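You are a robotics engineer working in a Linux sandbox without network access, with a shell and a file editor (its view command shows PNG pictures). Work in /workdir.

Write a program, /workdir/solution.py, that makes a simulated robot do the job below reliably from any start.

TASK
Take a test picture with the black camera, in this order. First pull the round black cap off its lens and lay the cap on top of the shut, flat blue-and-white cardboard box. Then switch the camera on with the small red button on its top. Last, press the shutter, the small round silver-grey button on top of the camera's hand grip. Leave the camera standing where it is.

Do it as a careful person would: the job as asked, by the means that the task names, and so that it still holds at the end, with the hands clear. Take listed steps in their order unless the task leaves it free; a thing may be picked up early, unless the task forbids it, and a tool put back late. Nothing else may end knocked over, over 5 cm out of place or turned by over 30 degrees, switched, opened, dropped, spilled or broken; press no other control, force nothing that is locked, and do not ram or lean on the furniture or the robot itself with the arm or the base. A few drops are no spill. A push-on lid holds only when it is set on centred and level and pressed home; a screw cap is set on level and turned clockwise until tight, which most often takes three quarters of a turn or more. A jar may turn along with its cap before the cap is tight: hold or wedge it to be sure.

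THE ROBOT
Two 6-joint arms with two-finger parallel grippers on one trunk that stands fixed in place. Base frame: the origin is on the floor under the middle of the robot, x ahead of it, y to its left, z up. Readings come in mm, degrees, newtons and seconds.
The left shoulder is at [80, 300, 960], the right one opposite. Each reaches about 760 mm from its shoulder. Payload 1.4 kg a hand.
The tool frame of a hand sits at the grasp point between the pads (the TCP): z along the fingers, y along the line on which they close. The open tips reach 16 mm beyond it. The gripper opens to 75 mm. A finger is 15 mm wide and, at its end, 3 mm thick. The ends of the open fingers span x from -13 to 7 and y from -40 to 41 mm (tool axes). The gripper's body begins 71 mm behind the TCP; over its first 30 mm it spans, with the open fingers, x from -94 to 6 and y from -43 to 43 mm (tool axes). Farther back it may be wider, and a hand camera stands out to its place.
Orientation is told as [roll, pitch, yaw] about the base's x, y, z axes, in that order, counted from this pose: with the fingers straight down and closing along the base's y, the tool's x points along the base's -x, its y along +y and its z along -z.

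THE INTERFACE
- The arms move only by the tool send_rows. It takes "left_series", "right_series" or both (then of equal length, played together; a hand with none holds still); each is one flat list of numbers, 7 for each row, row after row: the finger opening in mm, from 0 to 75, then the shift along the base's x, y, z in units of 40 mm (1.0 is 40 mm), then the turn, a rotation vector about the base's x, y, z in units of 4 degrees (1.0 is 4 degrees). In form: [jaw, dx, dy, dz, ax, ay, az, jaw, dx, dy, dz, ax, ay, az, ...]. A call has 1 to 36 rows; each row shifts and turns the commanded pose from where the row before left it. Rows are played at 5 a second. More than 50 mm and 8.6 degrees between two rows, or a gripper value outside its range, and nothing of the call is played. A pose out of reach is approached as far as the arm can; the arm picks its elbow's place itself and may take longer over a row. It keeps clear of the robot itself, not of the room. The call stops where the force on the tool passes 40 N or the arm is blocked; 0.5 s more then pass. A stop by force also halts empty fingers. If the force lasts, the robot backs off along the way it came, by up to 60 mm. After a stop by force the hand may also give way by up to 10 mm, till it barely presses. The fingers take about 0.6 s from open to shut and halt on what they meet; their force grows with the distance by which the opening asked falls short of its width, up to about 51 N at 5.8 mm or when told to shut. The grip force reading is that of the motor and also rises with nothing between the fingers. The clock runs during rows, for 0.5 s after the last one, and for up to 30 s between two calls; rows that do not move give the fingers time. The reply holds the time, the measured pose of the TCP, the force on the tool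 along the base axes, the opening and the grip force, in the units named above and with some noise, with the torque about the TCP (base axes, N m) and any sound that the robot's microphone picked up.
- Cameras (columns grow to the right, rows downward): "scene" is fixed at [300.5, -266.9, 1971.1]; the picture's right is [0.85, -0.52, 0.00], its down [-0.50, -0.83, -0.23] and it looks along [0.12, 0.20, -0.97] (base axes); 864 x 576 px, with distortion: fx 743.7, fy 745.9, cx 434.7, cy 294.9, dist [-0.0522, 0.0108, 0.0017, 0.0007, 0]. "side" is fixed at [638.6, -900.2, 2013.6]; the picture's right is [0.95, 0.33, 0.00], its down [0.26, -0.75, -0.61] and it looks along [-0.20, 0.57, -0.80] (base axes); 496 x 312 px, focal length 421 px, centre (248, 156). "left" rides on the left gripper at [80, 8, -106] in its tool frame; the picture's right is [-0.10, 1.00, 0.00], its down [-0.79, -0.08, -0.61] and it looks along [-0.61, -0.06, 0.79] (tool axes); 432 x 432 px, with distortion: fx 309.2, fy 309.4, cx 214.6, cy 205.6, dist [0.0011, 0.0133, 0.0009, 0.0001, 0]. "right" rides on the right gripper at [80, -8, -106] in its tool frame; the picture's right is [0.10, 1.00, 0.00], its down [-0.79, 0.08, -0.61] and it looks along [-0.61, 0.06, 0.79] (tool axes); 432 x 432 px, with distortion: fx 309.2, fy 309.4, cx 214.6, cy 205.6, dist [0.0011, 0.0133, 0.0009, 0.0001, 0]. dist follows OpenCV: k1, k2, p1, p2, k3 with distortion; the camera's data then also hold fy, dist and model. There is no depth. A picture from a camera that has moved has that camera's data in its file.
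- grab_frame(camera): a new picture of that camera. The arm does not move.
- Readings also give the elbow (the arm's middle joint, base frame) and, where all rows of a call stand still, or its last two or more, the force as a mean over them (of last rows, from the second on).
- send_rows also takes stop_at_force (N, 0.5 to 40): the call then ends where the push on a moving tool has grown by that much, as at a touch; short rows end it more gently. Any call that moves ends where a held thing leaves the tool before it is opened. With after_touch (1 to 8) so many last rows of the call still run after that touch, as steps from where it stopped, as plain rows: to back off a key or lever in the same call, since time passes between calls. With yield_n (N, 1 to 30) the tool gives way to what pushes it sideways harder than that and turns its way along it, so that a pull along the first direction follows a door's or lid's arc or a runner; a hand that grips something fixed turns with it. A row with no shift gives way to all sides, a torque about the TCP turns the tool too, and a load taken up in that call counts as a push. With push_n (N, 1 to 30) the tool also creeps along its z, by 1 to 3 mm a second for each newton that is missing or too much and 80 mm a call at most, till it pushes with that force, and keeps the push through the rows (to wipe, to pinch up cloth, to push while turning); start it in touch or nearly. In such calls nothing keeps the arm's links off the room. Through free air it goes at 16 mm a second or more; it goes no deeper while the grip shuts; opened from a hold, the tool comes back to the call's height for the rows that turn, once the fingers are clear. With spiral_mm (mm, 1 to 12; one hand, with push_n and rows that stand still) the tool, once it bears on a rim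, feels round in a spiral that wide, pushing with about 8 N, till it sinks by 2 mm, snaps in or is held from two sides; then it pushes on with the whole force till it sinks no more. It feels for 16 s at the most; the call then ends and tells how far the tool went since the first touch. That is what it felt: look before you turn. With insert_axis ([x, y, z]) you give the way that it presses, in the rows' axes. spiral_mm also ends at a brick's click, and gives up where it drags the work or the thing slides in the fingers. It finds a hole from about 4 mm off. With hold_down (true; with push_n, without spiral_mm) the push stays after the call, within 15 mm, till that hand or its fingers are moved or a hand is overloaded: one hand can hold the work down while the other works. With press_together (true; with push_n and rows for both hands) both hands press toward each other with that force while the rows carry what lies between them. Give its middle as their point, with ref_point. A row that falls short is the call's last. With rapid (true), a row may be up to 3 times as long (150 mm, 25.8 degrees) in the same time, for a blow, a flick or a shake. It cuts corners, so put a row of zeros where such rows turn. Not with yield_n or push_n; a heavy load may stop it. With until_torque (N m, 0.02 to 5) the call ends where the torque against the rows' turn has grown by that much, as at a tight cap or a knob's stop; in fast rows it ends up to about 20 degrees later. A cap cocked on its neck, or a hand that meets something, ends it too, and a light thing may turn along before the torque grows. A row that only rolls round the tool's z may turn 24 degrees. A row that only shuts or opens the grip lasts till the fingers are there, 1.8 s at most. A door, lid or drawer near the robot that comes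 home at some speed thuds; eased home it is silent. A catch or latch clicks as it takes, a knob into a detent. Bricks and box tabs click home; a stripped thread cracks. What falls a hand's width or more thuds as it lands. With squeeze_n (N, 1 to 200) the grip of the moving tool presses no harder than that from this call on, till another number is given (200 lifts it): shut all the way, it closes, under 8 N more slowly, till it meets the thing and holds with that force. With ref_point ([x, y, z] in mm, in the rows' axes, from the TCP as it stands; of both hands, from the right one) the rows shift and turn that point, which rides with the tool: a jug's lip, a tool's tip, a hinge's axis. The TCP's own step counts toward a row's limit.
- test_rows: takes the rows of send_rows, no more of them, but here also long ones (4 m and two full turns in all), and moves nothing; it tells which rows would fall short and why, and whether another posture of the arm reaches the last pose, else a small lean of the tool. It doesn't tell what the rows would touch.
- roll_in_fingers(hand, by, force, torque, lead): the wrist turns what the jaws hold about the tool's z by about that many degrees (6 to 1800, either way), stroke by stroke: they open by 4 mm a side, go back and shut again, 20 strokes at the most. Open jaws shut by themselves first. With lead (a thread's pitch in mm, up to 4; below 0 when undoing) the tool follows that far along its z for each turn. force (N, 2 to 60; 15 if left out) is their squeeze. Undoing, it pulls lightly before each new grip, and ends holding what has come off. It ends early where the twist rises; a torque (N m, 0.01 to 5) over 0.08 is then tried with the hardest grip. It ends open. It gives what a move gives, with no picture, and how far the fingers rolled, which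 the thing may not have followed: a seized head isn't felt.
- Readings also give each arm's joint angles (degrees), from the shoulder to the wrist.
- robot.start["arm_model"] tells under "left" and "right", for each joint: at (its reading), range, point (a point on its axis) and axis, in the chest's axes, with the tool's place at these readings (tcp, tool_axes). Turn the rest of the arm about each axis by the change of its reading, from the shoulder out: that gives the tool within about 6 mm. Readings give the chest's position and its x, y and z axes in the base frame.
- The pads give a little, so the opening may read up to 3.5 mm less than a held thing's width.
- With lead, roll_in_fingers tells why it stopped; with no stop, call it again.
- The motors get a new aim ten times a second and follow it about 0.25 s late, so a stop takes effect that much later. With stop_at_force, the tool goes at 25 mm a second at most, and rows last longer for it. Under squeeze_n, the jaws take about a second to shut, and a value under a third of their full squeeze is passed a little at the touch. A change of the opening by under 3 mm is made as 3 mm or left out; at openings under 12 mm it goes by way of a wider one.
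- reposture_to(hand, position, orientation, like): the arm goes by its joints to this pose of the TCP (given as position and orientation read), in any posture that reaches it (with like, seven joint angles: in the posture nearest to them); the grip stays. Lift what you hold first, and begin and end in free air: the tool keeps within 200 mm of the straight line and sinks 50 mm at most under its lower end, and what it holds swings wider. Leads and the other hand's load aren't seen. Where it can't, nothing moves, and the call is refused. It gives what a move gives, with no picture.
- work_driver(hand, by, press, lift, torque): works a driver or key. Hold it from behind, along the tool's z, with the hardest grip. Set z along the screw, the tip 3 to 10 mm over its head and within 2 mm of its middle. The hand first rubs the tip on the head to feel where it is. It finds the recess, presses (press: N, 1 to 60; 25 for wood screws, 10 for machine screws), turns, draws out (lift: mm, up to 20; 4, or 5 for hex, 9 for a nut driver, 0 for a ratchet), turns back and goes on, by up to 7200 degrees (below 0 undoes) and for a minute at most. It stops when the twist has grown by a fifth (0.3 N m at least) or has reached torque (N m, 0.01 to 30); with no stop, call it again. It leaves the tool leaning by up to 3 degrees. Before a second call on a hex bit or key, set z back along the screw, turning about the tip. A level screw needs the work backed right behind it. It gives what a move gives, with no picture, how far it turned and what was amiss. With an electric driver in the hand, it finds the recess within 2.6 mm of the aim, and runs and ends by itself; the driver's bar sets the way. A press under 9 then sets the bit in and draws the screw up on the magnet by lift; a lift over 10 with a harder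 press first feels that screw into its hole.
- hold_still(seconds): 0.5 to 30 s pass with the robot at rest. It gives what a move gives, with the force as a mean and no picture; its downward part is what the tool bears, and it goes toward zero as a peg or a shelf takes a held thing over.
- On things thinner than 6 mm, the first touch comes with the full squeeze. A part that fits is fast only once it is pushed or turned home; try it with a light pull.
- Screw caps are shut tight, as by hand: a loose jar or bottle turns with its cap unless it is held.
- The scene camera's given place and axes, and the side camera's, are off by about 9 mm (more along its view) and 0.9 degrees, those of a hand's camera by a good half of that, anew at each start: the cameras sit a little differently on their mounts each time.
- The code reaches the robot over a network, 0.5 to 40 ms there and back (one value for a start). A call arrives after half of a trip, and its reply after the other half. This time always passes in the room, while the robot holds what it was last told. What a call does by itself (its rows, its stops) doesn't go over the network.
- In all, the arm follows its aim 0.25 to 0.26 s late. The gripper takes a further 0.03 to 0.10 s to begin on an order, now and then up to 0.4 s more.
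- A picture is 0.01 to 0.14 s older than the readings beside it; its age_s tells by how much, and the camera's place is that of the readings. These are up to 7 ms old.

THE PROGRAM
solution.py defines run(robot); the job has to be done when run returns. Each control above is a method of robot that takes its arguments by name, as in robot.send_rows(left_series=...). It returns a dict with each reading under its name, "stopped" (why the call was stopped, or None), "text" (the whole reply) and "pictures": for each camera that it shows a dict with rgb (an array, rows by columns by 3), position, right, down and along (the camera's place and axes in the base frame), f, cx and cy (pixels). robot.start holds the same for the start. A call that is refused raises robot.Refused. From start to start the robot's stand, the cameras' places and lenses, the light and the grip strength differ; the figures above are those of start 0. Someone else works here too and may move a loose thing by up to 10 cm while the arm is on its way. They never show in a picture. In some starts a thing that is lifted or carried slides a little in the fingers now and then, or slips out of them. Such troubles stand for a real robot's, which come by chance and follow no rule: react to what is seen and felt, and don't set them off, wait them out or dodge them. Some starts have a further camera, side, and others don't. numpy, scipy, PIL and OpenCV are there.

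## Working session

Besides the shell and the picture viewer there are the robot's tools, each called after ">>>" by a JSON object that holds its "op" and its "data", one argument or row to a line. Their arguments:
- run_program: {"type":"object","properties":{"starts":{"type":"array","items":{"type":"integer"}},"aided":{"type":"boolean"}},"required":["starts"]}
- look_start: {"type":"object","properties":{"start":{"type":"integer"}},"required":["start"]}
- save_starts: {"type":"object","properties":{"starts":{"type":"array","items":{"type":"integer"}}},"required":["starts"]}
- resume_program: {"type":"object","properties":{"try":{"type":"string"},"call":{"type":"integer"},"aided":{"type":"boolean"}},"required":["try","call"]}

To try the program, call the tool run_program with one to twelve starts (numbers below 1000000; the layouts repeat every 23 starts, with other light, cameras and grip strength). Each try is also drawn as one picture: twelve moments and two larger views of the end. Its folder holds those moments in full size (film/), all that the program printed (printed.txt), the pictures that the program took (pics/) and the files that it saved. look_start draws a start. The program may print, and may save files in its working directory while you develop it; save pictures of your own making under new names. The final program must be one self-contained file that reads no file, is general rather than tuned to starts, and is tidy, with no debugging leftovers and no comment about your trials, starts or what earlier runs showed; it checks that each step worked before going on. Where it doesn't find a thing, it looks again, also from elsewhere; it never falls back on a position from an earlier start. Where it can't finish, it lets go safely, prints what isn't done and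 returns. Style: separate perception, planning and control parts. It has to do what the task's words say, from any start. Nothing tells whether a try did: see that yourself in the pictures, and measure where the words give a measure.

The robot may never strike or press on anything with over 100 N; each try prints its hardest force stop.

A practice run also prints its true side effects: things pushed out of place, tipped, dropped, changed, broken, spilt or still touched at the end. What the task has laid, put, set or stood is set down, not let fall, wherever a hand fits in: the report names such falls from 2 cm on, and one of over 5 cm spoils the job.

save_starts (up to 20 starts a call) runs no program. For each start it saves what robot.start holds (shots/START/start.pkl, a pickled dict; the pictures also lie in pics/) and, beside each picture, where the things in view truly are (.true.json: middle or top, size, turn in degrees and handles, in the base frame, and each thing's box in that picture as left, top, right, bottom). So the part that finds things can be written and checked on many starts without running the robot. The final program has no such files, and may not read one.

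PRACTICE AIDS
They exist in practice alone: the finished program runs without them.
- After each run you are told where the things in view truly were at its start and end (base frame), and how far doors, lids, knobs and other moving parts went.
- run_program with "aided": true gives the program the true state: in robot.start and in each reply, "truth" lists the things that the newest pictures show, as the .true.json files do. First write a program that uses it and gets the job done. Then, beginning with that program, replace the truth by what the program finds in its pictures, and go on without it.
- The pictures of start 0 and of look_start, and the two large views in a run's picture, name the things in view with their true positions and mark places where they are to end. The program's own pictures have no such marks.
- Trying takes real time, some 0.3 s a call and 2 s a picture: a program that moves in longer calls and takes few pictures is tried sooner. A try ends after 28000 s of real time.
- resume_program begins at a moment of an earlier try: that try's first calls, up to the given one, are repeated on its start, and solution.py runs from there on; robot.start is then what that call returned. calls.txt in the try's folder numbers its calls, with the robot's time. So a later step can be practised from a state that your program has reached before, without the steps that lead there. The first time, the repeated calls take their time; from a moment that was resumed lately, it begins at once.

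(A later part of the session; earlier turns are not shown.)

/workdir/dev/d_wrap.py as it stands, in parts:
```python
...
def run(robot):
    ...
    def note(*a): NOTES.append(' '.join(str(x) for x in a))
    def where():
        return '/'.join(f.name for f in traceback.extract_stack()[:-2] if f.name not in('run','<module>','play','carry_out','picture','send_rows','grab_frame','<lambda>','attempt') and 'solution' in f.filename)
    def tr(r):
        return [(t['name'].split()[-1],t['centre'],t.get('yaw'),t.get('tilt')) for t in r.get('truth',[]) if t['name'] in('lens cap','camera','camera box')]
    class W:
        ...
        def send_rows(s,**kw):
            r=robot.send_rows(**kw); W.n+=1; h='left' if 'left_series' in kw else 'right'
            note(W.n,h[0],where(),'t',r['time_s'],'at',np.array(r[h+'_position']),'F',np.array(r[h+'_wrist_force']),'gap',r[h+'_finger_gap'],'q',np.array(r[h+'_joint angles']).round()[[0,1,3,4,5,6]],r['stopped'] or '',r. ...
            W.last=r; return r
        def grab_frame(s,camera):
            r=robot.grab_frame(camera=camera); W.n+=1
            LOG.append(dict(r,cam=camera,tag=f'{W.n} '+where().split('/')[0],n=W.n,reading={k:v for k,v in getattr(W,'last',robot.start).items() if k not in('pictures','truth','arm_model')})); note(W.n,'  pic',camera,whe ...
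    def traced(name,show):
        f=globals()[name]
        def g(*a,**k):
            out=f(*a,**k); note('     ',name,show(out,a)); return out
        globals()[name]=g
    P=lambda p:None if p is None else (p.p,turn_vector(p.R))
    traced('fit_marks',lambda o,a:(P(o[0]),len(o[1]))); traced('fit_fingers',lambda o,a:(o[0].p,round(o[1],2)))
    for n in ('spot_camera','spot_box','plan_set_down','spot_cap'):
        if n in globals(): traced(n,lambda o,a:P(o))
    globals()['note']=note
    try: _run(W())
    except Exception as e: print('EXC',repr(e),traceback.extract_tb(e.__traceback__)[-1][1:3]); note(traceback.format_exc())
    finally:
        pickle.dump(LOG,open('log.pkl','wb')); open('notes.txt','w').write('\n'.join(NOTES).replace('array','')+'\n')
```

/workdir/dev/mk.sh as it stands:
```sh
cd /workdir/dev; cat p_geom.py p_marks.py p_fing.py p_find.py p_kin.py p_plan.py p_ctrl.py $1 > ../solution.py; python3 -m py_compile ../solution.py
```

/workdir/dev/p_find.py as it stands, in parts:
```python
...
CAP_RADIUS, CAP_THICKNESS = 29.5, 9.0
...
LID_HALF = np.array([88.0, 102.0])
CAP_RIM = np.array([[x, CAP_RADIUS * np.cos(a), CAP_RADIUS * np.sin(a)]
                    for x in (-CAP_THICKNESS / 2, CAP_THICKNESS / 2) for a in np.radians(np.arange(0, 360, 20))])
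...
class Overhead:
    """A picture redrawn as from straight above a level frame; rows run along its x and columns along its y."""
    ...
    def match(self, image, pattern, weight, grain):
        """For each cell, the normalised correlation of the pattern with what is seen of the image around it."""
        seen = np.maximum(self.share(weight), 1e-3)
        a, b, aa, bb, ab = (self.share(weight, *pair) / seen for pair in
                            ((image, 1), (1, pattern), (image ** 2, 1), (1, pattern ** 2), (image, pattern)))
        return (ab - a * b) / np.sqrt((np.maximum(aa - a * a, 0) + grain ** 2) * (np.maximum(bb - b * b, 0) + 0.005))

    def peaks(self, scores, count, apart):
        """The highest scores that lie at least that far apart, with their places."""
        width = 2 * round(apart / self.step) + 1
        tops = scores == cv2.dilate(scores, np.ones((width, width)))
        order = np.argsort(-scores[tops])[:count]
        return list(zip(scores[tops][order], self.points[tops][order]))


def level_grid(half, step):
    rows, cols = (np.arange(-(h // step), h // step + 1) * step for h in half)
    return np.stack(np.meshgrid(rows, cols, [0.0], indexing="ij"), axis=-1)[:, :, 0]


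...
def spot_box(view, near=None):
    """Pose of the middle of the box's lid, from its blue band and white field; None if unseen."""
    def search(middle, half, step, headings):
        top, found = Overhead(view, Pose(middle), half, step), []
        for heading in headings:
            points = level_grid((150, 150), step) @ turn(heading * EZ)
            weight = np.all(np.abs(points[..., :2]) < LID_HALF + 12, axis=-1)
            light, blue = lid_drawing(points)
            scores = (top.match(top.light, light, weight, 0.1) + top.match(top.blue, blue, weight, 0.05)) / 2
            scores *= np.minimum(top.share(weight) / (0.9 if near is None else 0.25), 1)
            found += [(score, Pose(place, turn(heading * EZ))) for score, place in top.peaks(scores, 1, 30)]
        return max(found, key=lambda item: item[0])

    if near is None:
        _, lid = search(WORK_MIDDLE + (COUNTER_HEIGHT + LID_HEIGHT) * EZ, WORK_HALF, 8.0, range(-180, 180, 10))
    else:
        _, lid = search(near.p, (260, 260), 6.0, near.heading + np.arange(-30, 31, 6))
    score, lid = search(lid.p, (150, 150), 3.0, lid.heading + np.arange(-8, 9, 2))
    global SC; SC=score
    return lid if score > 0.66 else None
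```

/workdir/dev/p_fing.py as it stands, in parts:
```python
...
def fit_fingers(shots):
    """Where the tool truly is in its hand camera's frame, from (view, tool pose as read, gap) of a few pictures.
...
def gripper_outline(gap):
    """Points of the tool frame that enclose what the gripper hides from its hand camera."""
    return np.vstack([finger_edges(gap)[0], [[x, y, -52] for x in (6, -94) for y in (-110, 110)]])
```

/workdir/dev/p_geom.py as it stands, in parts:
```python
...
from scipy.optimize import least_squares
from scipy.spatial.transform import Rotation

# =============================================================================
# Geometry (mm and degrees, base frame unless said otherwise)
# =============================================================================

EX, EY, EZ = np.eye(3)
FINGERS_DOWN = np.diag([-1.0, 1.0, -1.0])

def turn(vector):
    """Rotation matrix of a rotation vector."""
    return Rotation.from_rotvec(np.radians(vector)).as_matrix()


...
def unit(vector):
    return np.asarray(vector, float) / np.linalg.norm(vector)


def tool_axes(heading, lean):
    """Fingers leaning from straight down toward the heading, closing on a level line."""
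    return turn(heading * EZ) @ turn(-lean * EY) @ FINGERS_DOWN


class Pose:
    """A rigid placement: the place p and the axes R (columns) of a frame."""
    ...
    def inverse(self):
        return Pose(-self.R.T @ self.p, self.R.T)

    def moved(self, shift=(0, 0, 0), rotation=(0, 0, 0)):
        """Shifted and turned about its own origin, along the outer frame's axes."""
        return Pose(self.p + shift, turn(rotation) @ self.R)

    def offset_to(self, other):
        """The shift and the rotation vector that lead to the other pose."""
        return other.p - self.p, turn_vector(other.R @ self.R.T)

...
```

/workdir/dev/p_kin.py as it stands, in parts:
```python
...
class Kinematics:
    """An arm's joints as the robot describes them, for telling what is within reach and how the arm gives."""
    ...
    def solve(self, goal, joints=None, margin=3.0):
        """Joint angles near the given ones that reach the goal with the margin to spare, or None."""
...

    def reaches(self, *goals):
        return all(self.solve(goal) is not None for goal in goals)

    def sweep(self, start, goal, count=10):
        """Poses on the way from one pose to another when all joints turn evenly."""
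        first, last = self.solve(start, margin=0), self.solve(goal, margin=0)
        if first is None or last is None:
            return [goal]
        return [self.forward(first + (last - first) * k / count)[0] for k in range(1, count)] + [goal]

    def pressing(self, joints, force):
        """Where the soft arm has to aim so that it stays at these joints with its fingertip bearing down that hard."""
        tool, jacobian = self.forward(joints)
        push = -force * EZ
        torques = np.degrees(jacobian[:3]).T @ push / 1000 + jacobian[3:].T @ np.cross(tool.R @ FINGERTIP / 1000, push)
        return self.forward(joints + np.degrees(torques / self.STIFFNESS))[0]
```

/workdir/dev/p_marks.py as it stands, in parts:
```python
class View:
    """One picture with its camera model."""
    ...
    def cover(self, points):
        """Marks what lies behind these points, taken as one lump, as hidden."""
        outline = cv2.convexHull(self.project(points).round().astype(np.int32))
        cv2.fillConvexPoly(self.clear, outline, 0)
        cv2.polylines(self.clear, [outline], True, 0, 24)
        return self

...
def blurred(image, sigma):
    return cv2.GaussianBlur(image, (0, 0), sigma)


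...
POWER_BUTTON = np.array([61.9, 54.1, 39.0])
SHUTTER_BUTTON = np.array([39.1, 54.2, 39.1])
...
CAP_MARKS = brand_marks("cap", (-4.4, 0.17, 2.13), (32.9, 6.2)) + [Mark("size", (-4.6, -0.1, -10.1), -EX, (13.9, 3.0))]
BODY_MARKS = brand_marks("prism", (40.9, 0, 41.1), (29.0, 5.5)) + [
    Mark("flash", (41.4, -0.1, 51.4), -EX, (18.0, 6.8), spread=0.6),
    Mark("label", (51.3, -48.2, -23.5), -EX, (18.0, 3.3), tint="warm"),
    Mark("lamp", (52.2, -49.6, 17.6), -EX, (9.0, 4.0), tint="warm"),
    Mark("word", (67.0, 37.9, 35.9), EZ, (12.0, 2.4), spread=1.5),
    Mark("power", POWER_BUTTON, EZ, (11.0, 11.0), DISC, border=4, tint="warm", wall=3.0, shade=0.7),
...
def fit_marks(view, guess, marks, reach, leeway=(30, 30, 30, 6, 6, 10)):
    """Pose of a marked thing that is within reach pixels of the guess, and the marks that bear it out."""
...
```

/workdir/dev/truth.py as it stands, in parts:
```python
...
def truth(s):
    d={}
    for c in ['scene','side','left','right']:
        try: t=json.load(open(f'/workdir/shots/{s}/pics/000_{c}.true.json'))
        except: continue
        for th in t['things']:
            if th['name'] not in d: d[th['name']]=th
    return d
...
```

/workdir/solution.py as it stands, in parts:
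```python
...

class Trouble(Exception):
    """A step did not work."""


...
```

```bash
cd /workdir/dev && cp p_ctrl.py p_ctrl_old.py && cat > p_plan.py <<'E'


FINGERTIP = np.array([6.5, 0.0, 16.0])  # the corner of the shut fingers that touches first when they lean forward
PAD_CORNER = np.array([-7.0, 0.0, 15.5])  # the corner of the pads that reaches furthest onto the cap
SIDE = {"left": 1, "right": -1}
TRAVEL_HEIGHT = 1090.0  # a held cap clears tall mugs


def tool_at(place, point, heading, lean):
    """The tool's pose that has one of its points at the place."""
    axes = tool_axes(heading, lean)
    return Pose(place - axes @ point, axes)


# Poses and places in the camera's frame. Leaning no further than this, the hand camera stays above the counter.
CAP_GRASP = tool_at(np.array([0.3, 0.0, 0.0]), PAD_CORNER, 0, 60)
BEFORE_LENS = [tool_at(np.array([-70, -60, 85]), PAD_CORNER, 0, 52), CAP_GRASP.moved((-60, 0, 15))]
GRIP_DEPTHS = (-1.2, 3.4)  # of the pads' corner: any deeper, they would clamp the lens as well
PRISM_TOP = np.array([66.0, 0.0, 58.0])
TIP_DRIFT = np.array([-1.3, 0.7, 0.0])  # of the fingertip as it takes load


def raised(hand):
    return Pose([290, SIDE[hand] * 300, 1000], tool_axes(0, 0))


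def lookout(hand):
    return Pose([330, SIDE[hand] * 250, TRAVEL_HEIGHT], tool_axes(0, 45))


def surveys(hand):
    """Poses from which the hand camera looks down on the counter."""
    return [Pose([400, SIDE[hand] * y, 1140], tool_axes(0, 15)) for y in (60, 430)]


def above(kinematics, place):
    """An easy pose at travel height from which to come down to the place."""
    outward, heading = kinematics.outward(place)
    return Pose([*(place - 40 * outward)[:2], TRAVEL_HEIGHT], tool_axes(heading - 10, 45))


def plan_touch(kinematics, camera, place, headings):
    """The steepest pose, in the camera's frame, in which the fingertip can come down on a place of the camera."""
    for lean in (38, 44, 50, 56):
        for heading in headings:
            touch = tool_at(place, FINGERTIP, heading, lean)
            if kinematics.reaches(camera @ touch, camera @ touch.moved((12, 10, 30))):
                return touch
    raise Trouble("the camera is out of reach")


def plan_set_down(kinematics, lid, cap_in_tool):
    """The tool's pose that has the held cap lying well inside the lid, as flat as the arm's reach allows."""
    outward, bearing = kinematics.outward(lid.p)
    spots = lid(level_grid(LID_HALF - CAP_RADIUS - 20, 12.0).reshape(-1, 3))
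    spots = sorted(spots, key=lambda spot: np.linalg.norm(spot - lid.p + 25 * outward))
    for tilt in (0, 15, 30):
        height = CAP_THICKNESS / 2 + CAP_RADIUS * np.sin(np.radians(tilt))
        for spot in spots[:20]:
            for heading in bearing - np.arange(120, 50, -8):
                axes = turn(tilt * np.cross(outward, EZ)) @ turn(heading * EZ) @ turn(90 * EY)
                tool = Pose(spot + height * EZ, axes) @ cap_in_tool.inverse()
                if kinematics.reaches(tool.moved(30 * EZ), tool.moved(-15 * EZ)):
                    return tool
    raise Trouble("the box is out of reach")
E
python3 - <<'E'
s=open('/workdir/dev/p_kin.py').read()
if 'def outward' not in s:
    s=s.replace('''    def reaches(self''','''    def outward(self, place):
        """The level direction from the shoulder to the place, and its heading."""
        direction = unit((place - self.points[0]) * [1, 1, 0])
        return direction, np.degrees(np.arctan2(direction[1], direction[0]))

    def reaches(self''')
open('/workdir/dev/p_kin.py','w').write(s)
s=open('/workdir/dev/p_geom.py').read()
if 'class Trouble' not in s:
    s=s.replace('''import Rotation

''','''import Rotation


class Trouble(Exception):
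    """A step did not work."""


''',1)
open('/workdir/dev/p_geom.py','w').write(s)
s=open('/workdir/dev/p_find.py').read()
s=s.replace("    global SC; SC=score\n","")
s+='''

def dark_discs(top):
    """For each cell of an overhead picture, how much it looks like the middle of a dark disc of the cap's size."""
    radius = np.linalg.norm(level_grid((42, 42), top.step), axis=-1)
    return top.match(top.light, blurred(np.float32(radius > CAP_RADIUS), 0.8), radius < 40, 0.1)


def lies_on_lid(view, lid, place):
    """Whether the cap lies near that place, with all of it inside the lid's edges."""
    top = Overhead(view, Pose([*place[:2], lid.p[2] + CAP_THICKNESS / 2]), (80, 80), 2.0)
    return any(score > 0.7 and np.linalg.norm((spot - place)[:2]) < 30
               and np.all(np.abs(lid.inverse()(spot)[:2]) < LID_HALF - CAP_RADIUS)
               for score, spot in top.peaks(dark_discs(top), 2, 25))
'''
open('/workdir/dev/p_find.py','w').write(s)
E
cat > p_ctrl.py <<'E'


# =============================================================================
# Control
# =============================================================================

OPEN, SHUT = 75.0, 0.0
GRIP_FORCE, HOLD_FORCE = 25.0, 9.0
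PRESS_FORCES = (2.5, 4.0, 5.5, 7.0, 9.0)


class Arm:
    """One arm: its readings, its motions and its hand camera."""

    def __init__(self, robot, hand, sounds):
        self.robot, self.hand, self.sounds = robot, hand, sounds
        self.kinematics = Kinematics(robot.start, hand)
        self.jaw, self.mount_fix = OPEN, Pose()
        self.force, self.braced_at = 0.0, None
        self.read(robot.start)
        self.finger_shots = [(View(robot.start["pictures"][hand]), self.pose, self.gap)]

    def read(self, reply):
        angles = Rotation.from_euler("xyz", reply[f"{self.hand}_orientation"], degrees=True)
        self.pose = Pose(reply[f"{self.hand}_position"], angles.as_matrix() @ FINGERS_DOWN)
        self.joints = np.array(reply[f"{self.hand}_joint angles"])[self.kinematics.used]
        self.gap = reply[f"{self.hand}_finger_gap"]

    def play(self, poses, step, rest, **options):
        """Changes the arm's aim by the steps between the poses, then lets it settle for some rows."""
        rows = []
        for start, end in zip(poses, poses[1:]):
            shift, rotation = start.offset_to(end)
            count = int(np.ceil(max(np.linalg.norm(shift) / step, np.linalg.norm(rotation) / 6, 1)))
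            rows += [[self.jaw, *(shift / count / 40), *(rotation / count / 4)]] * count
        rows += [[self.jaw, 0, 0, 0, 0, 0, 0]] * rest
        for first in range(0, len(rows), 36):
            series = [float(value) for row in rows[first:first + 36] for value in row]
            reply = self.robot.send_rows(**{f"{self.hand}_series": series}, **options)
            self.read(reply)
            self.sounds.append(str(reply.get("heard")))
            if reply["stopped"]:
                self.force = 0.0
                raise Trouble(f"the {self.hand} arm was stopped: {reply['stopped']}")

    def move(self, *goals, step=25.0):
        self.play([self.pose, *goals], step, rest=2)

    def shift(self, by, step=25.0):
        self.move(self.pose.moved(by), step=step)

    def swing(self, goal):
        self.move(*self.kinematics.sweep(self.pose, goal), step=20)

    def set_jaw(self, opening):
        self.jaw = opening
        self.play([], 1.0, rest=6, squeeze_n=GRIP_FORCE)

    def bear_down(self, force):
        """Presses the fingertip straight down with about that many newtons; 0 takes the load off."""
        if self.force == 0:
            self.braced_at = self.joints
        forces = np.linspace(self.force, force, 2 + int(abs(force - self.force) / 2))
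        self.force = force
        self.play([self.kinematics.pressing(self.braced_at, f) for f in forces], 25.0, rest=2)

    def lower_to_rest(self):
        """Goes down until the arm stays behind its aim because the hand's load rests on something."""
        lag = 0.0
        for _ in range(16):
            before = self.pose.p[2]
            self.shift(-6 * EZ, step=3)
            lag = max(0.0, lag + 6 - (before - self.pose.p[2]))
            if lag > 12:
                return self.shift(0.7 * lag * EZ, step=5)
        raise Trouble("the hand finds nothing to rest on")

    def withdraw(self):
        """Lifts the hand off whatever it is at and takes it to its lookout."""
        if self.force:
            self.bear_down(0)
        if self.pose.p[2] < TRAVEL_HEIGHT - 25:
            self.shift(25 * EZ - 15 * self.pose.R[:, 2], step=8)
            self.swing(above(self.kinematics, self.pose.p))
        if np.linalg.norm(self.pose.p - lookout(self.hand).p) > 15:
            self.swing(lookout(self.hand))

    def picture(self):
        reply = self.robot.grab_frame(camera=self.hand)
        self.sounds.append(str(reply.get("heard")))
        return reply["pictures"][self.hand]

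    def look(self):
        return View(self.picture(), self.mount_fix)

    def calibrate(self):
        """Finds the open fingers in the hand camera's picture, so that what it sees is measured from them."""
        self.finger_shots = self.finger_shots[-2:] + [(View(self.picture()), self.pose, self.gap)]
        fix, share = fit_fingers(self.finger_shots)
        if share > 0.3:
            self.mount_fix = fix


class Job:
    """The left hand steadies the camera and presses its buttons; the right hand moves the cap."""

    def __init__(self, robot):
        self.robot, self.sounds = robot, []
        self.left, self.right = Arm(robot, "left", self.sounds), Arm(robot, "right", self.sounds)
        self.camera = None
        self.cap_is_off = False

    # --- looking and listening ---

    def fixed_views(self):
        for name in ("scene", "side"):
            if name in self.robot.start["pictures"]:
                yield View(self.robot.grab_frame(camera=name)["pictures"][name])

    def all_views(self):
        """Pictures of the counter from the fixed cameras, then from the hands and with the hands elsewhere."""
        yield from self.fixed_views()
        for arm in (self.left, self.right):
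            for pose in surveys(arm.hand):
                arm.move(pose)
                views = [arm.look().cover(arm.pose(gripper_outline(arm.gap))), *self.fixed_views()]
                arm.move(lookout(arm.hand))
                yield from views

    def search(self, spot, name):
        for view in self.all_views():
            found = spot(view)
            if found is not None:
                return found
        raise Trouble(f"{name} is not to be seen")

    def see_camera(self, arm, reach=25, guess=None):
        """Measures the camera from that hand, in the frame of that arm's readings."""
        marks = BODY_MARKS if self.cap_is_off or arm is self.left else BODY_MARKS + CAP_MARKS
        for _ in range(2):
            camera, found = fit_marks(arm.look(), guess or self.camera, marks, reach)
            if len(found) >= 4:
                self.camera = camera
                return camera
        raise Trouble("the camera is not where it was")

    def listener(self, sound):
        """A function that tells whether the sound has been heard from now on."""
        since = len(self.sounds)
        return lambda: any(sound in heard for heard in self.sounds[since:])

    def has_cap(self):
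        return self.cap_is_off and self.right.jaw == SHUT and self.right.gap > 0.6 * 2 * CAP_RADIUS

    # --- the left hand's fingertip ---

    def reach_over(self, place, headings):
        """Brings the fingertip over a place of the camera; returns the pose for touching it, in the camera's frame."""
        arm = self.left
        self.camera = self.search(spot_camera, "the camera")
        touch = plan_touch(arm.kinematics, self.camera, place, headings)
        arm.jaw = SHUT
        arm.move(self.camera @ touch.moved((-45, 45, 55)))
        self.see_camera(arm, 70)
        arm.move(self.camera @ touch.moved((-15, 18, 28)), step=12)
        self.see_camera(arm, 35)
        return touch

    def tip_from(self, place):
        return self.see_camera(self.left).inverse()(self.left.pose(FINGERTIP)) - place

    def steady_camera(self):
        """Holds the camera down by its prism, so that it does not follow the cap."""
        arm = self.left
        touch = self.reach_over(PRISM_TOP, (-52, -42))
        arm.move(self.camera @ touch.moved((2, 4, 20)), self.camera @ touch.moved((-2, 0, 8)), step=6)
        arm.move(self.camera @ touch.moved((-2, 0, 0)), step=4)
        arm.bear_down(HOLD_FORCE)
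        if np.any(np.abs(self.tip_from(PRISM_TOP)) > (13, 11, 4)):
            raise Trouble("the finger is not on top of the camera")

    def settle_over(self, aim, touch, clicked):
        """Edges the fingertip down to just over the aim; it stays higher as long as it is off to a side."""
        arm, axes = self.left, (self.camera @ touch).R
        arm.move(self.camera @ touch.moved((3, 3, 24)), self.camera @ touch.moved((0, 0, 14)), step=6)
        for _ in range(30):
            miss = self.tip_from(aim)
            centred = np.linalg.norm(miss[:2]) < 2.2
            if clicked() or centred and miss[2] < 3.2:
                return
            height = max(miss[2] - 4, 1.5 if centred else 6.5)
            arm.move(Pose(self.camera(aim + height * EZ) - axes @ FINGERTIP, axes), step=4)
        raise Trouble("the finger does not settle over the button")

    def press(self, button, clicked):
        """Presses a button once: harder and harder until it clicks, and a little beyond."""
        if clicked():
            return
        aim = button - TIP_DRIFT
        self.settle_over(aim, self.reach_over(aim, (-28, -38, -18)), clicked)
        for force in PRESS_FORCES:
            last = clicked()
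            self.left.bear_down(force)
            if last:
                break
        self.left.withdraw()
        if not clicked():
            raise Trouble("the button did not click")

    # --- the right hand and the cap ---

    def home_in(self, grasp):
        """Brings the open fingers round the cap, always over the same run-up, so that the joints' friction acts alike."""
        arm = self.right
        for back, step in ((30, 25), (12, 6), (0, 5)):
            arm.move(self.camera @ grasp.moved(-back * EX), step=step)
            self.see_camera(arm, 25 + back)
        for _ in range(5):
            if np.linalg.norm(arm.pose.p - self.camera(grasp.p)) < 1.5:
                return
            arm.move(self.camera @ grasp.moved(-20 * EX), self.camera @ grasp, step=5)
            self.see_camera(arm)
        raise Trouble("the fingers do not settle at the cap")

    def grip_cap(self):
        """Grips the cap on the lens by the front of its rim."""
        arm, grasp = self.right, CAP_GRASP
        arm.move(*(self.camera @ pose for pose in BEFORE_LENS))
        arm.calibrate()
        self.see_camera(arm, 70)
        for _ in range(3):
            self.home_in(grasp)
            arm.set_jaw(SHUT)
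            depth = self.see_camera(arm).inverse()(arm.pose(PAD_CORNER))[0]
            if GRIP_DEPTHS[0] < depth < GRIP_DEPTHS[1] and abs(arm.gap - 2 * CAP_RADIUS) < 4:
                return
            arm.set_jaw(OPEN)
            grasp = grasp.moved(np.clip(np.mean(GRIP_DEPTHS) - depth, -1, 1) * EX)
        raise Trouble("the fingers get no good hold of the cap")

    def pull_cap(self):
        """Pulls the cap straight off, while the left hand's camera watches that the camera stays."""
        arm = self.right
        self.steady_camera()
        held = self.camera
        self.grip_cap()
        gripped, away, popped = arm.pose, self.camera.R @ (-1, 0, 0.12), self.listener("pop")
        held = self.see_camera(self.left, guess=held)
        for _ in range(15):
            arm.shift((5 if popped() else 3) * away, step=3)
            if np.linalg.norm((self.see_camera(self.left).p - held.p)[:2]) > 5:
                arm.move(gripped, step=3)
                self.cap_is_off = False
                raise Trouble("the camera follows the cap")
            pulled = (arm.pose.p - gripped.p) @ away
            self.cap_is_off = popped() or pulled > 9
            if pulled > 14:
                arm.shift(12 * away + 10 * EZ, step=8)
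                return self.left.withdraw()
        raise Trouble("the cap does not come off")

    def cap_in_hand(self, view):
        guess = self.right.pose @ CAP_GRASP.inverse()
        cap, _ = fit_marks(view, guess, CAP_MARKS, 25, (3, 3, 3, 6, 6, 6))
        return self.right.pose.inverse() @ cap

    def lay_cap(self):
        """Carries the cap over the box, measures the lid from there and sets the cap down on it."""
        arm = self.right
        cap_in_tool = self.cap_in_hand(arm.look())
        arm.move(Pose([*arm.pose.p[:2], TRAVEL_HEIGHT], arm.pose.R))
        lid = self.search(spot_box, "the box")
        goal = plan_set_down(arm.kinematics, lid, cap_in_tool)
        arm.move(above(arm.kinematics, goal.p))
        arm.swing(goal.moved(30 * EZ))
        view = arm.look()
        cap_in_tool = self.cap_in_hand(view)
        lid = spot_box(view.cover(arm.pose(np.vstack([gripper_outline(arm.gap), cap_in_tool(CAP_RIM)]))), lid)
        if lid is None:
            raise Trouble("the box is not where it was")
        goal = plan_set_down(arm.kinematics, lid, cap_in_tool)
        arm.swing(goal.moved(30 * EZ))
        arm.move(goal.moved(20 * EZ), step=5)
        arm.lower_to_rest()
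        if not self.has_cap():
            raise Trouble("the cap has slipped from the fingers")
        arm.set_jaw(OPEN)
        spot = lid.inverse()(arm.pose(cap_in_tool.p))
        arm.shift(20 * EZ, step=6)
        arm.withdraw()
        self.search(lambda view: self.cap_on_box(view, spot), "the cap on the box")

    @staticmethod
    def cap_on_box(view, spot):
        lid = spot_box(view)
        return lid if lid is not None and lies_on_lid(view, lid, lid(spot)) else None

    def move_cap(self):
        if not self.has_cap():
            if self.cap_is_off:
                raise Trouble("the cap is lost")
            self.pull_cap()
        self.lay_cap()

    # --- the whole job ---

    def stand_back(self):
        if not self.has_cap():
            self.right.set_jaw(OPEN)
        self.right.withdraw()
        self.left.withdraw()

    def attempt(self, step, *arguments):
        """Does a step; where it goes wrong, stands back and begins it anew, a few times."""
        for tries_left in (3, 2, 1, 0):
            try:
                return step(*arguments)
            except Trouble as trouble:
                if not tries_left:
                    raise
                print(f"Trying again: {trouble}.")
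                self.stand_back()

    def carry_out(self):
        for arm in (self.left, self.right):
            arm.move(raised(arm.hand), lookout(arm.hand))
            arm.calibrate()
        self.attempt(self.move_cap)
        self.attempt(self.press, POWER_BUTTON, self.listener("click"))
        self.attempt(self.press, SHUTTER_BUTTON, self.listener("click"))


def run(robot):
    Job(robot).carry_out()
E
python3 - <<'E'
s=open('/workdir/dev/d_wrap.py').read()
s=s.replace("'attempt')","'attempt','move_cap','move','<genexpr>','look','fixed_views','all_views','search','g')")
s=s.replace("for n in ('spot_camera','spot_box','plan_set_down','spot_cap'):","traced('lies_on_lid',lambda o,a:o)\n    tf=Job.tip_from\n    def g(s,p):\n        o=tf(s,p); note('      tip',o); return o\n    Job.tip_from=g\n    for n in ('spot_camera','spot_box','plan_set_down','spot_cap'):")
open('/workdir/dev/d_wrap.py','w').write(s)
E
sh mk.sh d_wrap.py && cat > t_sv.py <<'E'
exec(''.join(open(f).read() for f in('p_geom.py','p_marks.py','p_fing.py','p_find.py','p_kin.py','p_plan.py')))
from truth import *
np.set_printoptions(precision=0,suppress=True,linewidth=200)
st=start(0)
for h in('left','right'):
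    k=Kinematics(st,h); print(h,[k.solve(p) for p in surveys(h)])
print(k.limits.T)
for s in (0,1,2):
    t=truth(s); lid=Pose([*t['camera box']['centre'][:2],940],turn([0,0,-14])); cam=Pose(t['lens cap']['centre'])
    g=plan_set_down(k,lid,CAP_GRASP.inverse()); a=above(k,g.p)
    def low(path): return [(p.p, round(p(np.array([80,0,-106]))[2]), round(p(CAP_GRASP.inverse()(CAP_RIM))[:,2].min())) for p in path[::3]]
    print(s,k.solve(a),k.solve(g)); print(str(low(k.sweep(a,g.moved(30*EZ)))).replace('array',''));print(str(low(k.sweep(a,lookout('right')))).replace('array',''))
    p=(cam@CAP_GRASP).moved((-13,0,32)); print(str(low(k.sweep(p,above(k,p.p)))).replace('array',''))
E
python3 t_sv.py
```

```text
left [None, None]
right [None, None]
[[-148.  -88.    2.  -88.    2. -118.]
 [ 173.  118.  175.   88.  178.  118.]]
0 [-5. -5. 93. 48. 99.  9.] [-25.  20.  95.  57.  61. 106.]
[(([ 433., -349., 1074.]), 1103, 1037), (([ 443., -338., 1036.]), 1107, 999), (([ 456., -340., 1012.]), 1124, 979), (([ 470., -360.,  991.]), 1123, 970)]
[(([ 422., -340., 1091.]), 1110, 1056), (([ 393., -304., 1094.]), 1112, 1059), (([ 362., -274., 1093.]), 1112, 1058), (([ 330., -250., 1090.]), 1108, 1055)]
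[(([355.,  37., 981.]), 970, 949), (([ 352.,   32., 1013.]), 1018, 979), (([ 343.,   22., 1050.]), 1065, 1015), (([ 329.,    8., 1090.]), 1108, 1055)]
1 [-17.  10.  77.  48.  99.   9.] [-33.  36.  71.  64.  61. 108.]
[(([ 486., -442., 1074.]), 1103, 1037), (([ 497., -432., 1037.]), 1107, 1000), (([ 510., -437., 1013.]), 1125, 980), (([ 519., -459.,  991.]), 1123, 970)]
[(([ 472., -419., 1095.]), 1113, 1060), (([ 434., -346., 1103.]), 1121, 1067), (([ 384., -290., 1101.]), 1119, 1066), (([ 330., -250., 1090.]), 1108, 1055)]
[(([406., -61., 981.]), 969, 950), (([ 403.,  -64., 1016.]), 1015, 982), (([ 392.,  -72., 1052.]), 1062, 1018), (([ 372.,  -85., 1090.]), 1108, 1055)]
2 [-11.   7.  80.  48.  99.   9.] [-28.  33.  77.  62.  61. 108.]
[(([ 484., -395., 1074.]), 1103, 1037), (([ 495., -385., 1037.]), 1107, 1000), (([ 508., -388., 1013.]), 1125, 980), (([ 520., -409.,  991.]), 1123, 970)]
[(([ 469., -379., 1094.]), 1112, 1059), (([ 427., -323., 1100.]), 1119, 1065), (([ 380., -280., 1099.]), 1117, 1064), (([ 330., -250., 1090.]), 1108, 1055)]
[(([406., -12., 981.]), 969, 950), (([ 403.,  -15., 1015.]), 1016, 982), (([ 392.,  -24., 1052.]), 1063, 1017), (([ 375.,  -38., 1090.]), 1108, 1055)]
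```

```bash
cd /workdir/dev && sed -i 's/Pose(\[400, SIDE\[hand\] \* y, 1140\], tool_axes(0, 15)) for y in (60, 430)/Pose([340, SIDE[hand] * y, TRAVEL_HEIGHT], tool_axes(0, 25)) for y in (60, 430)/' p_plan.py && python3 t_sv.py | head -2 && sh mk.sh d_wrap.py
```

```text
left [None, array([-28.,   1.,  79.,  78.,  79., -25.])]
right [None, array([-27.,   1.,  79.,  78.,  79., -25.])]
```

>>> {"op": "run_program", "data": {
  "starts": [0],
  "aided": true
}}

```text
start 0: the program ran to its end; ended at 210 s after 147 calls; force stops 0; side effects: none; picture: runs/015_start0/film.png
truly, at the start (base frame, mm): lens focus ring middle [407.0, 38.0, 937.0], turned to 0.0 degrees (shut 0.0, open 90.0); camera box middle [494.0, -364.0, 918.0], turned -104.0 degrees; camera power button middle [447.0, 92.0, 973.0], slid to -0.0 (shut 0.0, open 2.0); shutter button middle [424.0, 92.0, 973.0], slid to -0.0 (shut 0.0, open 2.0); washer power button middle [327.0, -326.0, 768.0], slid to -0.0 (shut 0.0, open 2.0); start button middle [327.0, -289.0, 756.0], slid to -0.0 (shut 0.0, open 2.0); rinse button middle [327.0, -246.0, 754.0], slid to -0.0 (shut 0.0, open 2.0); program dial middle [319.0, -411.0, 771.0], turned to 0.0 degrees (shut 0.0, open 324.0); soak button middle [327.0, -209.0, 754.0], slid to -0.0 (shut 0.0, open 2.0); hot button middle [327.0, -172.0, 754.0], slid to -0.0 (shut 0.0, open 2.0); latte mug middle [421.0, -157.0, 964.0], turned 166.0 degrees; camera box lid middle [494.0, -364.0, 939.0], turned to -0.0 degrees (shut 0.0, open 150.0); lens cap middle [385.0, 38.0, 937.0], turned -90.0 degrees; camera battery middle [474.0, 89.0, 962.0], turned -90.0 degrees; tea mug middle [491.0, -102.0, 954.0], turned 167.0 degrees;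 camera middle [451.0, 40.0, 948.0], turned -90.0 degrees
truly, at the end (base frame, mm): lens focus ring middle [407.0, 38.0, 937.0], turned to 0.1 degrees (shut 0.0, open 90.0); camera box middle [495.0, -364.0, 918.0], turned -104.0 degrees; camera power button middle [447.0, 92.0, 973.0], slid to -0.0 (shut 0.0, open 2.0); shutter button middle [424.0, 92.0, 973.0], slid to -0.0 (shut 0.0, open 2.0); latte mug middle [421.0, -157.0, 964.0], turned 166.0 degrees; lens cap middle [476.0, -358.0, 944.0], turned 141.0 degrees; camera box lid middle [495.0, -364.0, 939.0], turned to -0.0 degrees (shut 0.0, open 150.0); camera battery middle [475.0, 89.0, 962.0], turned -90.0 degrees; tea mug middle [491.0, -102.0, 954.0], turned 167.0 degrees; camera middle [451.0, 40.0, 948.0], turned -90.0 degrees; mode dial middle [462.0, -4.0, 978.0], turned to 0.0 degrees (shut 0.0, open 200.0); fryer timer dial middle [656.0, -304.0, 1192.0], turned to 0.0 degrees (shut 0.0, open 300.0); left heat dial middle [662.0, -196.0, 1192.0], turned to 0.0 degrees (shut 0.0, open 300.0); left fryer drawer middle [678.0, -241.0, 992.0], slid to 0.0 (shut 0.0, open 200.0); program dial middle [319.0, -411.0, 771.0], turned to 0.0 degrees (shut 0.0, open 324.0); tumbler middle [620.0, 110.0, 946.0], turned -90.0 degrees
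truly, parts that move: lens focus ring turns from 0 (shut) to 90 (open) degrees: 0 at the start, 0 to 0.3 on the way, 0.1 at the end; camera power button slides from 0 (shut) to 2 (open) mm: -0 at the start, -0 to 2 on the way, -0 at the end; shutter button slides from 0 (shut) to 2 (open) mm: -0 at the start, -0 to 2 on the way, -0 at the end; washer power button slides from 0 (shut) to 2 (open) mm: -0 at the start, -0 to -0 on the way, -0 at the end; start button slides from 0 (shut) to 2 (open) mm: -0 at the start, -0 to -0 on the way, -0 at the end; rinse button slides from 0 (shut) to 2 (open) mm: -0 at the start, -0 to -0 on the way, -0 at the end; program dial turns from 0 (shut) to 324 (open) degrees: 0 at the start, 0 to 0 on the way, 0 at the end; soak button slides from 0 (shut) to 2 (open) mm: -0 at the start, -0 to -0 on the way, -0 at the end
Trying again: the fingers do not settle at the cap.
```

```bash
cd /workdir/dev && cat > nt.sh <<'E'
# usage: nt.sh run from to [extra grep -v]
awk -v a=$2 -v b=$3 '/^[0-9]+ /{n=$1} n>=a&&n<=b' /workdir/runs/$1/notes.txt | grep -v '^  *File\|^    [a-zA-Z~]\|^  *~\|^Traceback' | grep -v "^[0-9]*   pic" | grep -v "${4:-zzzz}" | sed -e 's/np.float64//; s/[(),]//g; s/ t [0-9.]* at//; s/fit_marks/fm/; s/  */ /g; s/\[ /[/g; s/ \]/]/g' | cut -c1-165
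E
sh nt.sh 015_start0 14 50;  sh nt.sh 015_start0 95 150 fit_marks
```

```text
14 r pull_cap/grip_cap [309.3 46.8 949.4] F [0.2 -0.8 1.4] gap 75.0 q [70. 16. 106. 28. 144. 56.] 
 fit_fingers [0.2 -3.4 -8.9] 0.45
 fm [389.1 35.4 929.1] [-2.2 1. 2.1] 8
17 r pull_cap/grip_cap/home_in [342.4 35.9 934.2] F [-1.6 0.6 2.] gap 75.0 q [65. 17. 110. 17. 142. 44.] 
 fm [391.3 34.4 929.8] [-2.1 0.7 2.3] 6
19 r pull_cap/grip_cap/home_in [362.3 31.2 931.3] F [-0.9 2.1 0.9] gap 75.0 q [61. 17. 110. 12. 138. 39.] 
 fm [391.9 34.1 930.2] [-1.9 0.5 2.3] 6
21 r pull_cap/grip_cap/home_in [371.8 30.6 927.1] F [-3. -3.5 -0.4] gap 75.0 q [60. 19. 109. 12. 137. 38.] 
 fm [392. 34.1 930.6] [-1.8 0.5 2.2] 6
23 r pull_cap/grip_cap/home_in [377. 33.2 932.5] F [-3.7 -3. -0.5] gap 75.0 q [60. 19. 109. 10. 137. 37.] 
 fm [391.7 33.8 930.9] [-1.9 0.6 2.2] 5
25 r pull_cap/grip_cap/home_in [373.2 33.6 932.9] F [-2. -2.8 -0.1] gap 75.0 q [60. 18. 108. 12. 138. 38.] 
 fm [391.5 33.9 930.6] [-2. 0.7 2.2] 5
27 r pull_cap/grip_cap/home_in [375. 33. 931.] F [-2.5 -2.9 0.3] gap 75.0 q [60. 19. 108. 12. 137. 38.] 
 fm [391.7 33.8 930.7] [-2. 0.7 2.1] 5
29 r pull_cap/grip_cap/home_in [376.5 33.2 933.7] F [-2.1 -4.2 -0.3] gap 75.0 q [60. 19. 108. 12. 137. 37.] 
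 fm [391.5 33.6 930.8] [-2.1 0.7 2.2] 5
31 r pull_cap/grip_cap/home_in [374.9 33.7 932.8] F [-2. -3.5 -0.5] gap 75.0 q [60. 19. 108. 12. 137. 38.] 
 fm [391.7 33.9 930.8] [-2. 0.7 2.3] 5
33 r stand_back/set_jaw [375.1 33.7 932.8] F [-3.2 -4.2 0.7] gap 75.0 q [60. 19. 108. 12. 137. 38.] 
34 r stand_back/withdraw/shift [365.3 35.1 955.3] F [-0.1 -0.5 -2.7] gap 75.0 q [61. 17. 104. 19. 137. 39.] 
35 r stand_back/withdraw/swing [338.2 9.2 1092.9] F [-1.4 -0.5 -3.1] gap 75.0 q [51. 4. 84. 48. 99. 10.] 
36 r stand_back/withdraw/swing [332.4 -250.9 1099.5] F [2.3 1.5 1.8] gap 75.0 q [15. -26. 106. 55. 100. 10.] 
37 l stand_back/withdraw/bear_down [446.4 43.4 1007.1] F [4. -1.4 1.5] gap 0.0 q [30. 19. 82. 44. 77. -18.] 
38 l stand_back/withdraw/shift [440.1 49.9 1037.] F [-0.9 -0.1 -2.5] gap 0.0 q [30. 18. 76. 51. 77. -18.] 
39 l stand_back/withdraw/swing [408.9 70.4 1095.5] F [2.8 -0.3 2.8] gap 0.0 q [31. 4. 82. 49. 80. -10.] 
40 l stand_back/withdraw/swing [331.2 248.8 1096.3] F [1.8 -1.2 2.2] gap 0.0 q [16. -26. 107. 54. 101. 11.] 
 spot_camera [388.6 29.9 937.] [0. 0. 0.]
42 l pull_cap/steady_camera/reach_over [403.6 83.9 1066.7] F [-2.9 1.8 -2.5] gap 0.0 q [29. 8. 81. 55. 77. -18.] 
 fm [382.3 41.6 931.6] [0.3 0.2 -0.9] 6
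44 l pull_cap/steady_camera/reach_over [428.6 63.5 1032.6] F [-2.7 1.5 -1.6] gap 0.0 q [29. 15. 80. 50. 75. -19.] 
 fm [383.9 41.4 932.8] [-0. 0.1 -1.] 6
46 l pull_cap/steady_camera [447.7 41.6 1015.9] F [2.6 -0.6 1.8] gap 0.0 q [30. 19. 79. 46. 76. -19.] 
47 l pull_cap/steady_camera [446.5 42.5 1006.8] F [4.5 -3.1 3.3] gap 0.0 q [30. 19. 82. 44. 76. -18.] 
48 l pull_cap/steady_camera/bear_down [446.7 44.3 1005.] F [2.4 -1.5 11.5] gap 0.0 q [30. 19. 82. 44. 77. -18.] 
 fm [385.1 44. 931.5] [0.2 0.4 -1.2] 6
 tip [-1.8 -1.9 -0.7]
50 r pull_cap/grip_cap [305.7 43.9 949.2] F [0.7 0. 1.5] gap 75.0 q [70. 16. 106. 30. 144. 57.] 
95 r lay_cap/lower_to_rest/shift [477.2 -353.6 961.6] F [-3. 0.9 -0.1] gap 57.7 q [-24. 21. 95. 55. 60. 105.] 
96 r lay_cap/set_jaw [476.3 -354.8 959.8] F [-4.8 2.8 0.1] gap 74.8 q [-24. 21. 95. 56. 60. 105.] 
97 r lay_cap/shift [474.2 -353.6 972.1] F [-2.1 1.4 -1.9] gap 74.8 q [-24. 21. 92. 60. 60. 105.] 
98 r lay_cap/withdraw/shift [471.1 -357.6 1004.2] F [-0.2 0.6 -1.7] gap 74.8 q [-25. 21. 84. 69. 60. 104.] 
99 r lay_cap/withdraw/swing [430.9 -355.2 1096.] F [3.4 -0.4 2.6] gap 74.8 q [-6. -5. 91. 49. 97. 8.] 
100 r lay_cap/withdraw/swing [332.4 -248.1 1094.2] F [0.9 0. 2.5] gap 74.8 q [16. -26. 107. 54. 101. 10.] 
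 spot_box [490. -368. 940.] [0. 0. -16.]
 lies_on_lid True
 spot_camera [384.8 36.7 937.] [0. 0. -6.]
103 l press/reach_over [405.7 142.2 1045.8] F [0.4 0.5 -0.3] gap 0.0 q [23. 0. 95. 48. 84. -8.] 
105 l press/reach_over [429.4 111. 1020.2] F [0.4 0.5 1.9] gap 0.0 q [26. 6. 95. 41. 88. -3.] 
107 l press/settle_over [443.6 97.2 998.3] F [1.7 -0.6 1.4] gap 0.0 q [28. 12. 93. 39. 89. -1.] 
 tip [-2. 1.2 11.1]
109 l press/settle_over [445.5 95.5 993.4] F [0.2 0.9 0.6] gap 0.0 q [28. 12. 94. 37. 89. -1.] 
 tip [-0.2 -0.6 6.2]
111 l press/settle_over [446.9 95.9 992.1] F [-0.8 0.3 1.2] gap 0.0 q [28. 12. 94. 36. 89. -1.] 
 tip [0.5 -0.7 5.3]
113 l press/settle_over [446.4 96.1 987.7] F [1.5 -0.3 1.1] gap 0.0 q [28. 12. 95. 35. 89. -1.] 
 tip [0. -0.6 0.8]
115 l press/bear_down [446. 95.3 985.4] F [-0.7 0. 2.8] gap 0.0 q [28. 12. 96. 35. 89. -1.] click
116 l press/bear_down [446.6 95.2 984.6] F [-0.5 0.2 3.6] gap 0.0 q [28. 12. 96. 35. 89. -1.] 
117 l press/withdraw/bear_down [449.3 93.8 986.6] F [-1.7 -0.1 -1.4] gap 0.0 q [28. 12. 96. 34. 89. -1.] 
118 l press/withdraw/shift [438.3 100.4 1011.9] F [0.6 -0.7 -2.] gap 0.0 q [28. 11. 90. 43. 89. -1.] 
119 l press/withdraw/swing [404.9 117.6 1092.1] F [0.2 -0.2 -1.3] gap 0.0 q [25. -2. 90. 48. 81. -9.] 
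120 l press/withdraw/swing [331.3 248.5 1098.4] F [1.4 -1.3 2.1] gap 0.0 q [15. -26. 106. 54. 100. 10.] 
 spot_camera [384.8 36.7 937.] [0. 0. -6.]
122 l press/reach_over [377.9 143.9 1043.1] F [-2.6 1.8 -2.7] gap 0.0 q [25. -5. 100. 48. 85. -6.] 
124 l press/reach_over [407.9 113.6 1014.5] F [-3.8 2.1 -1.2] gap 0.0 q [28. 2. 100. 40. 89. -2.] 
126 l press/settle_over [425.3 94.2 1005.8] F [0.4 0.4 0.5] gap 0.0 q [30. 7. 97. 38. 90. 0.] 
 tip [3. -2.4 19.1]
128 l press/settle_over [423. 94.8 1000.8] F [-0.4 1.7 -0.1] gap 0.0 q [30. 7. 98. 38. 90. 0.] 
 tip [0.4 -2.4 14.2]
130 l press/settle_over [421.4 95.9 997.2] F [-0.2 0.9 0.1] gap 0.0 q [30. 7. 98. 38. 90. 0.] 
 tip [-1.3 -1.2 10.5]
132 l press/settle_over [420.7 97.9 989.9] F [1.3 -1.3 1.5] gap 0.0 q [29. 7. 100. 36. 90. 0.] 
 tip [-2.3 -1. 2.6]
134 l press/settle_over [423. 98.5 990.8] F [1. -1.8 1.] gap 0.0 q [29. 7. 100. 36. 90. -0.] 
 tip [-0.3 -0.1 3.7]
136 l press/settle_over [424.1 99. 991.1] F [2.2 -1.4 0.3] gap 0.0 q [29. 7. 100. 36. 90. -0.] 
 tip [0.3 0.8 4.3]
138 l press/settle_over [425. 98.5 990.3] F [1.5 -1.9 1.1] gap 0.0 q [29. 7. 100. 35. 90. -0.] 
 tip [1.8 0.4 3.5]
140 l press/settle_over [425. 98.2 987.8] F [3.3 -1.4 1.6] gap 0.0 q [29. 7. 101. 34. 90. -0.] 
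 tip [1.9 -0. 0.9]
142 l press/bear_down [423.6 98.3 985.4] F [1.1 -0.6 2.6] gap 0.0 q [29. 7. 101. 34. 90. -0.] click
143 l press/bear_down [423.4 97.8 985.] F [2.7 -1. 4.8] gap 0.0 q [29. 7. 101. 34. 90. -0.] 
144 l press/withdraw/bear_down [426.1 96.8 986.8] F [-0.1 -0.4 0.] gap 0.0 q [29. 7. 101. 33. 90. -0.] 
145 l press/withdraw/shift [414.5 103.2 1015.8] F [-0.5 -0.3 -1.2] gap 0.0 q [29. 5. 96. 42. 90. -0.] 
146 l press/withdraw/swing [380.3 121.4 1093.] F [-1.2 -1.3 -2.4] gap 0.0 q [26. -7. 94. 48. 81. -9.] 
147 l press/withdraw/swing [331.8 249.4 1097.3] F [2.1 -1.8 1.7] gap 0.0 q [15. -26. 106. 54. 100. 10.] 
```

```bash
cd /workdir/dev && python3 - <<'E'
s=open('p_ctrl.py').read()
old=s[s.index("    def home_in(self"):s.index("    def grip_cap(self")]
new='''    def home_in(self, grasp):
        """Brings the open fingers round the cap, and corrects their place until the joints' friction has given way."""
        arm = self.right
        for back, step in ((30, 25), (12, 6), (2, 5)):
            arm.move(self.camera @ grasp.moved(-back * EX), step=step)
            self.see_camera(arm, 25 + back)
        axes = (self.camera @ grasp).R
        for _ in range(20):
            if np.all(np.abs(self.camera.inverse()(arm.pose.p) - grasp.p) < (0.9, 2.0, 2.5)):
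                return
            arm.move(Pose(self.camera(grasp.p), axes), step=4)
            self.see_camera(arm)
        raise Trouble("the fingers do not settle at the cap")

'''
s=s.replace(old,new); open('p_ctrl.py','w').write(s)
s=open('d_wrap.py').read()
s=s.replace("    Job.tip_from=g\n","""    Job.tip_from=g
    sc=Job.see_camera
    def g(s,arm,*a,**k):
        o=sc(s,arm,*a,**k)
        if arm.hand=='right': note('      corner',o.inverse()(arm.pose(PAD_CORNER)),'shut' if arm.jaw==0 else '')
        return o
    Job.see_camera=g
""")
open('d_wrap.py','w').write(s)
E
sh mk.sh d_wrap.py; cat > sm.py <<'E'
import sys,glob,re
for d in sorted(sum([glob.glob(f'/workdir/runs/{a}_*') for a in sys.argv[1:]],[])):
    try: t=open(d+'/notes.txt').read()
    except: continue
    ff=re.findall(r'fit_fingers \(\(\[(.*?)\]\), (?:np.float64\()?([\d.]+)',t)
    nm=[int(x) for x in re.findall(r'fit_marks .*, (\d+)\)\n',t)]
    shut=re.findall(r'corner (\[.*?\]) shut',t); gaps=re.findall(r'grip_cap/set_jaw.*gap ([\d.]+)',t)
    tips=re.findall(r'tip (\[.*?\])\n[^\n]*press/bear_down',t)
    print(d.split('/')[-1],'fing',[(re.sub(r'[ ]+','',a),b) for a,b in ff],'marks<4',sum(n<4 for n in nm),'=4',sum(n==4 for n in nm),'\n    home',len(re.findall(r'r [^ ]*home_in t',t)),'shut',shut,gaps,'pull',len(re.findall('pull_cap/shift',t)),'pop',t.count('pop'),'low',len(re.findall('lower_to_rest',t)),'settle',len(re.findall('l press/settle_over t',t)),tips,'clicks',[x.split('/')[-1] for x in re.findall(r' ([\w/]+) t .*click',t)],set(re.findall(r'thud|crack|stopped|held thing',t)) or '')
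E
```

```text
(no output)
```

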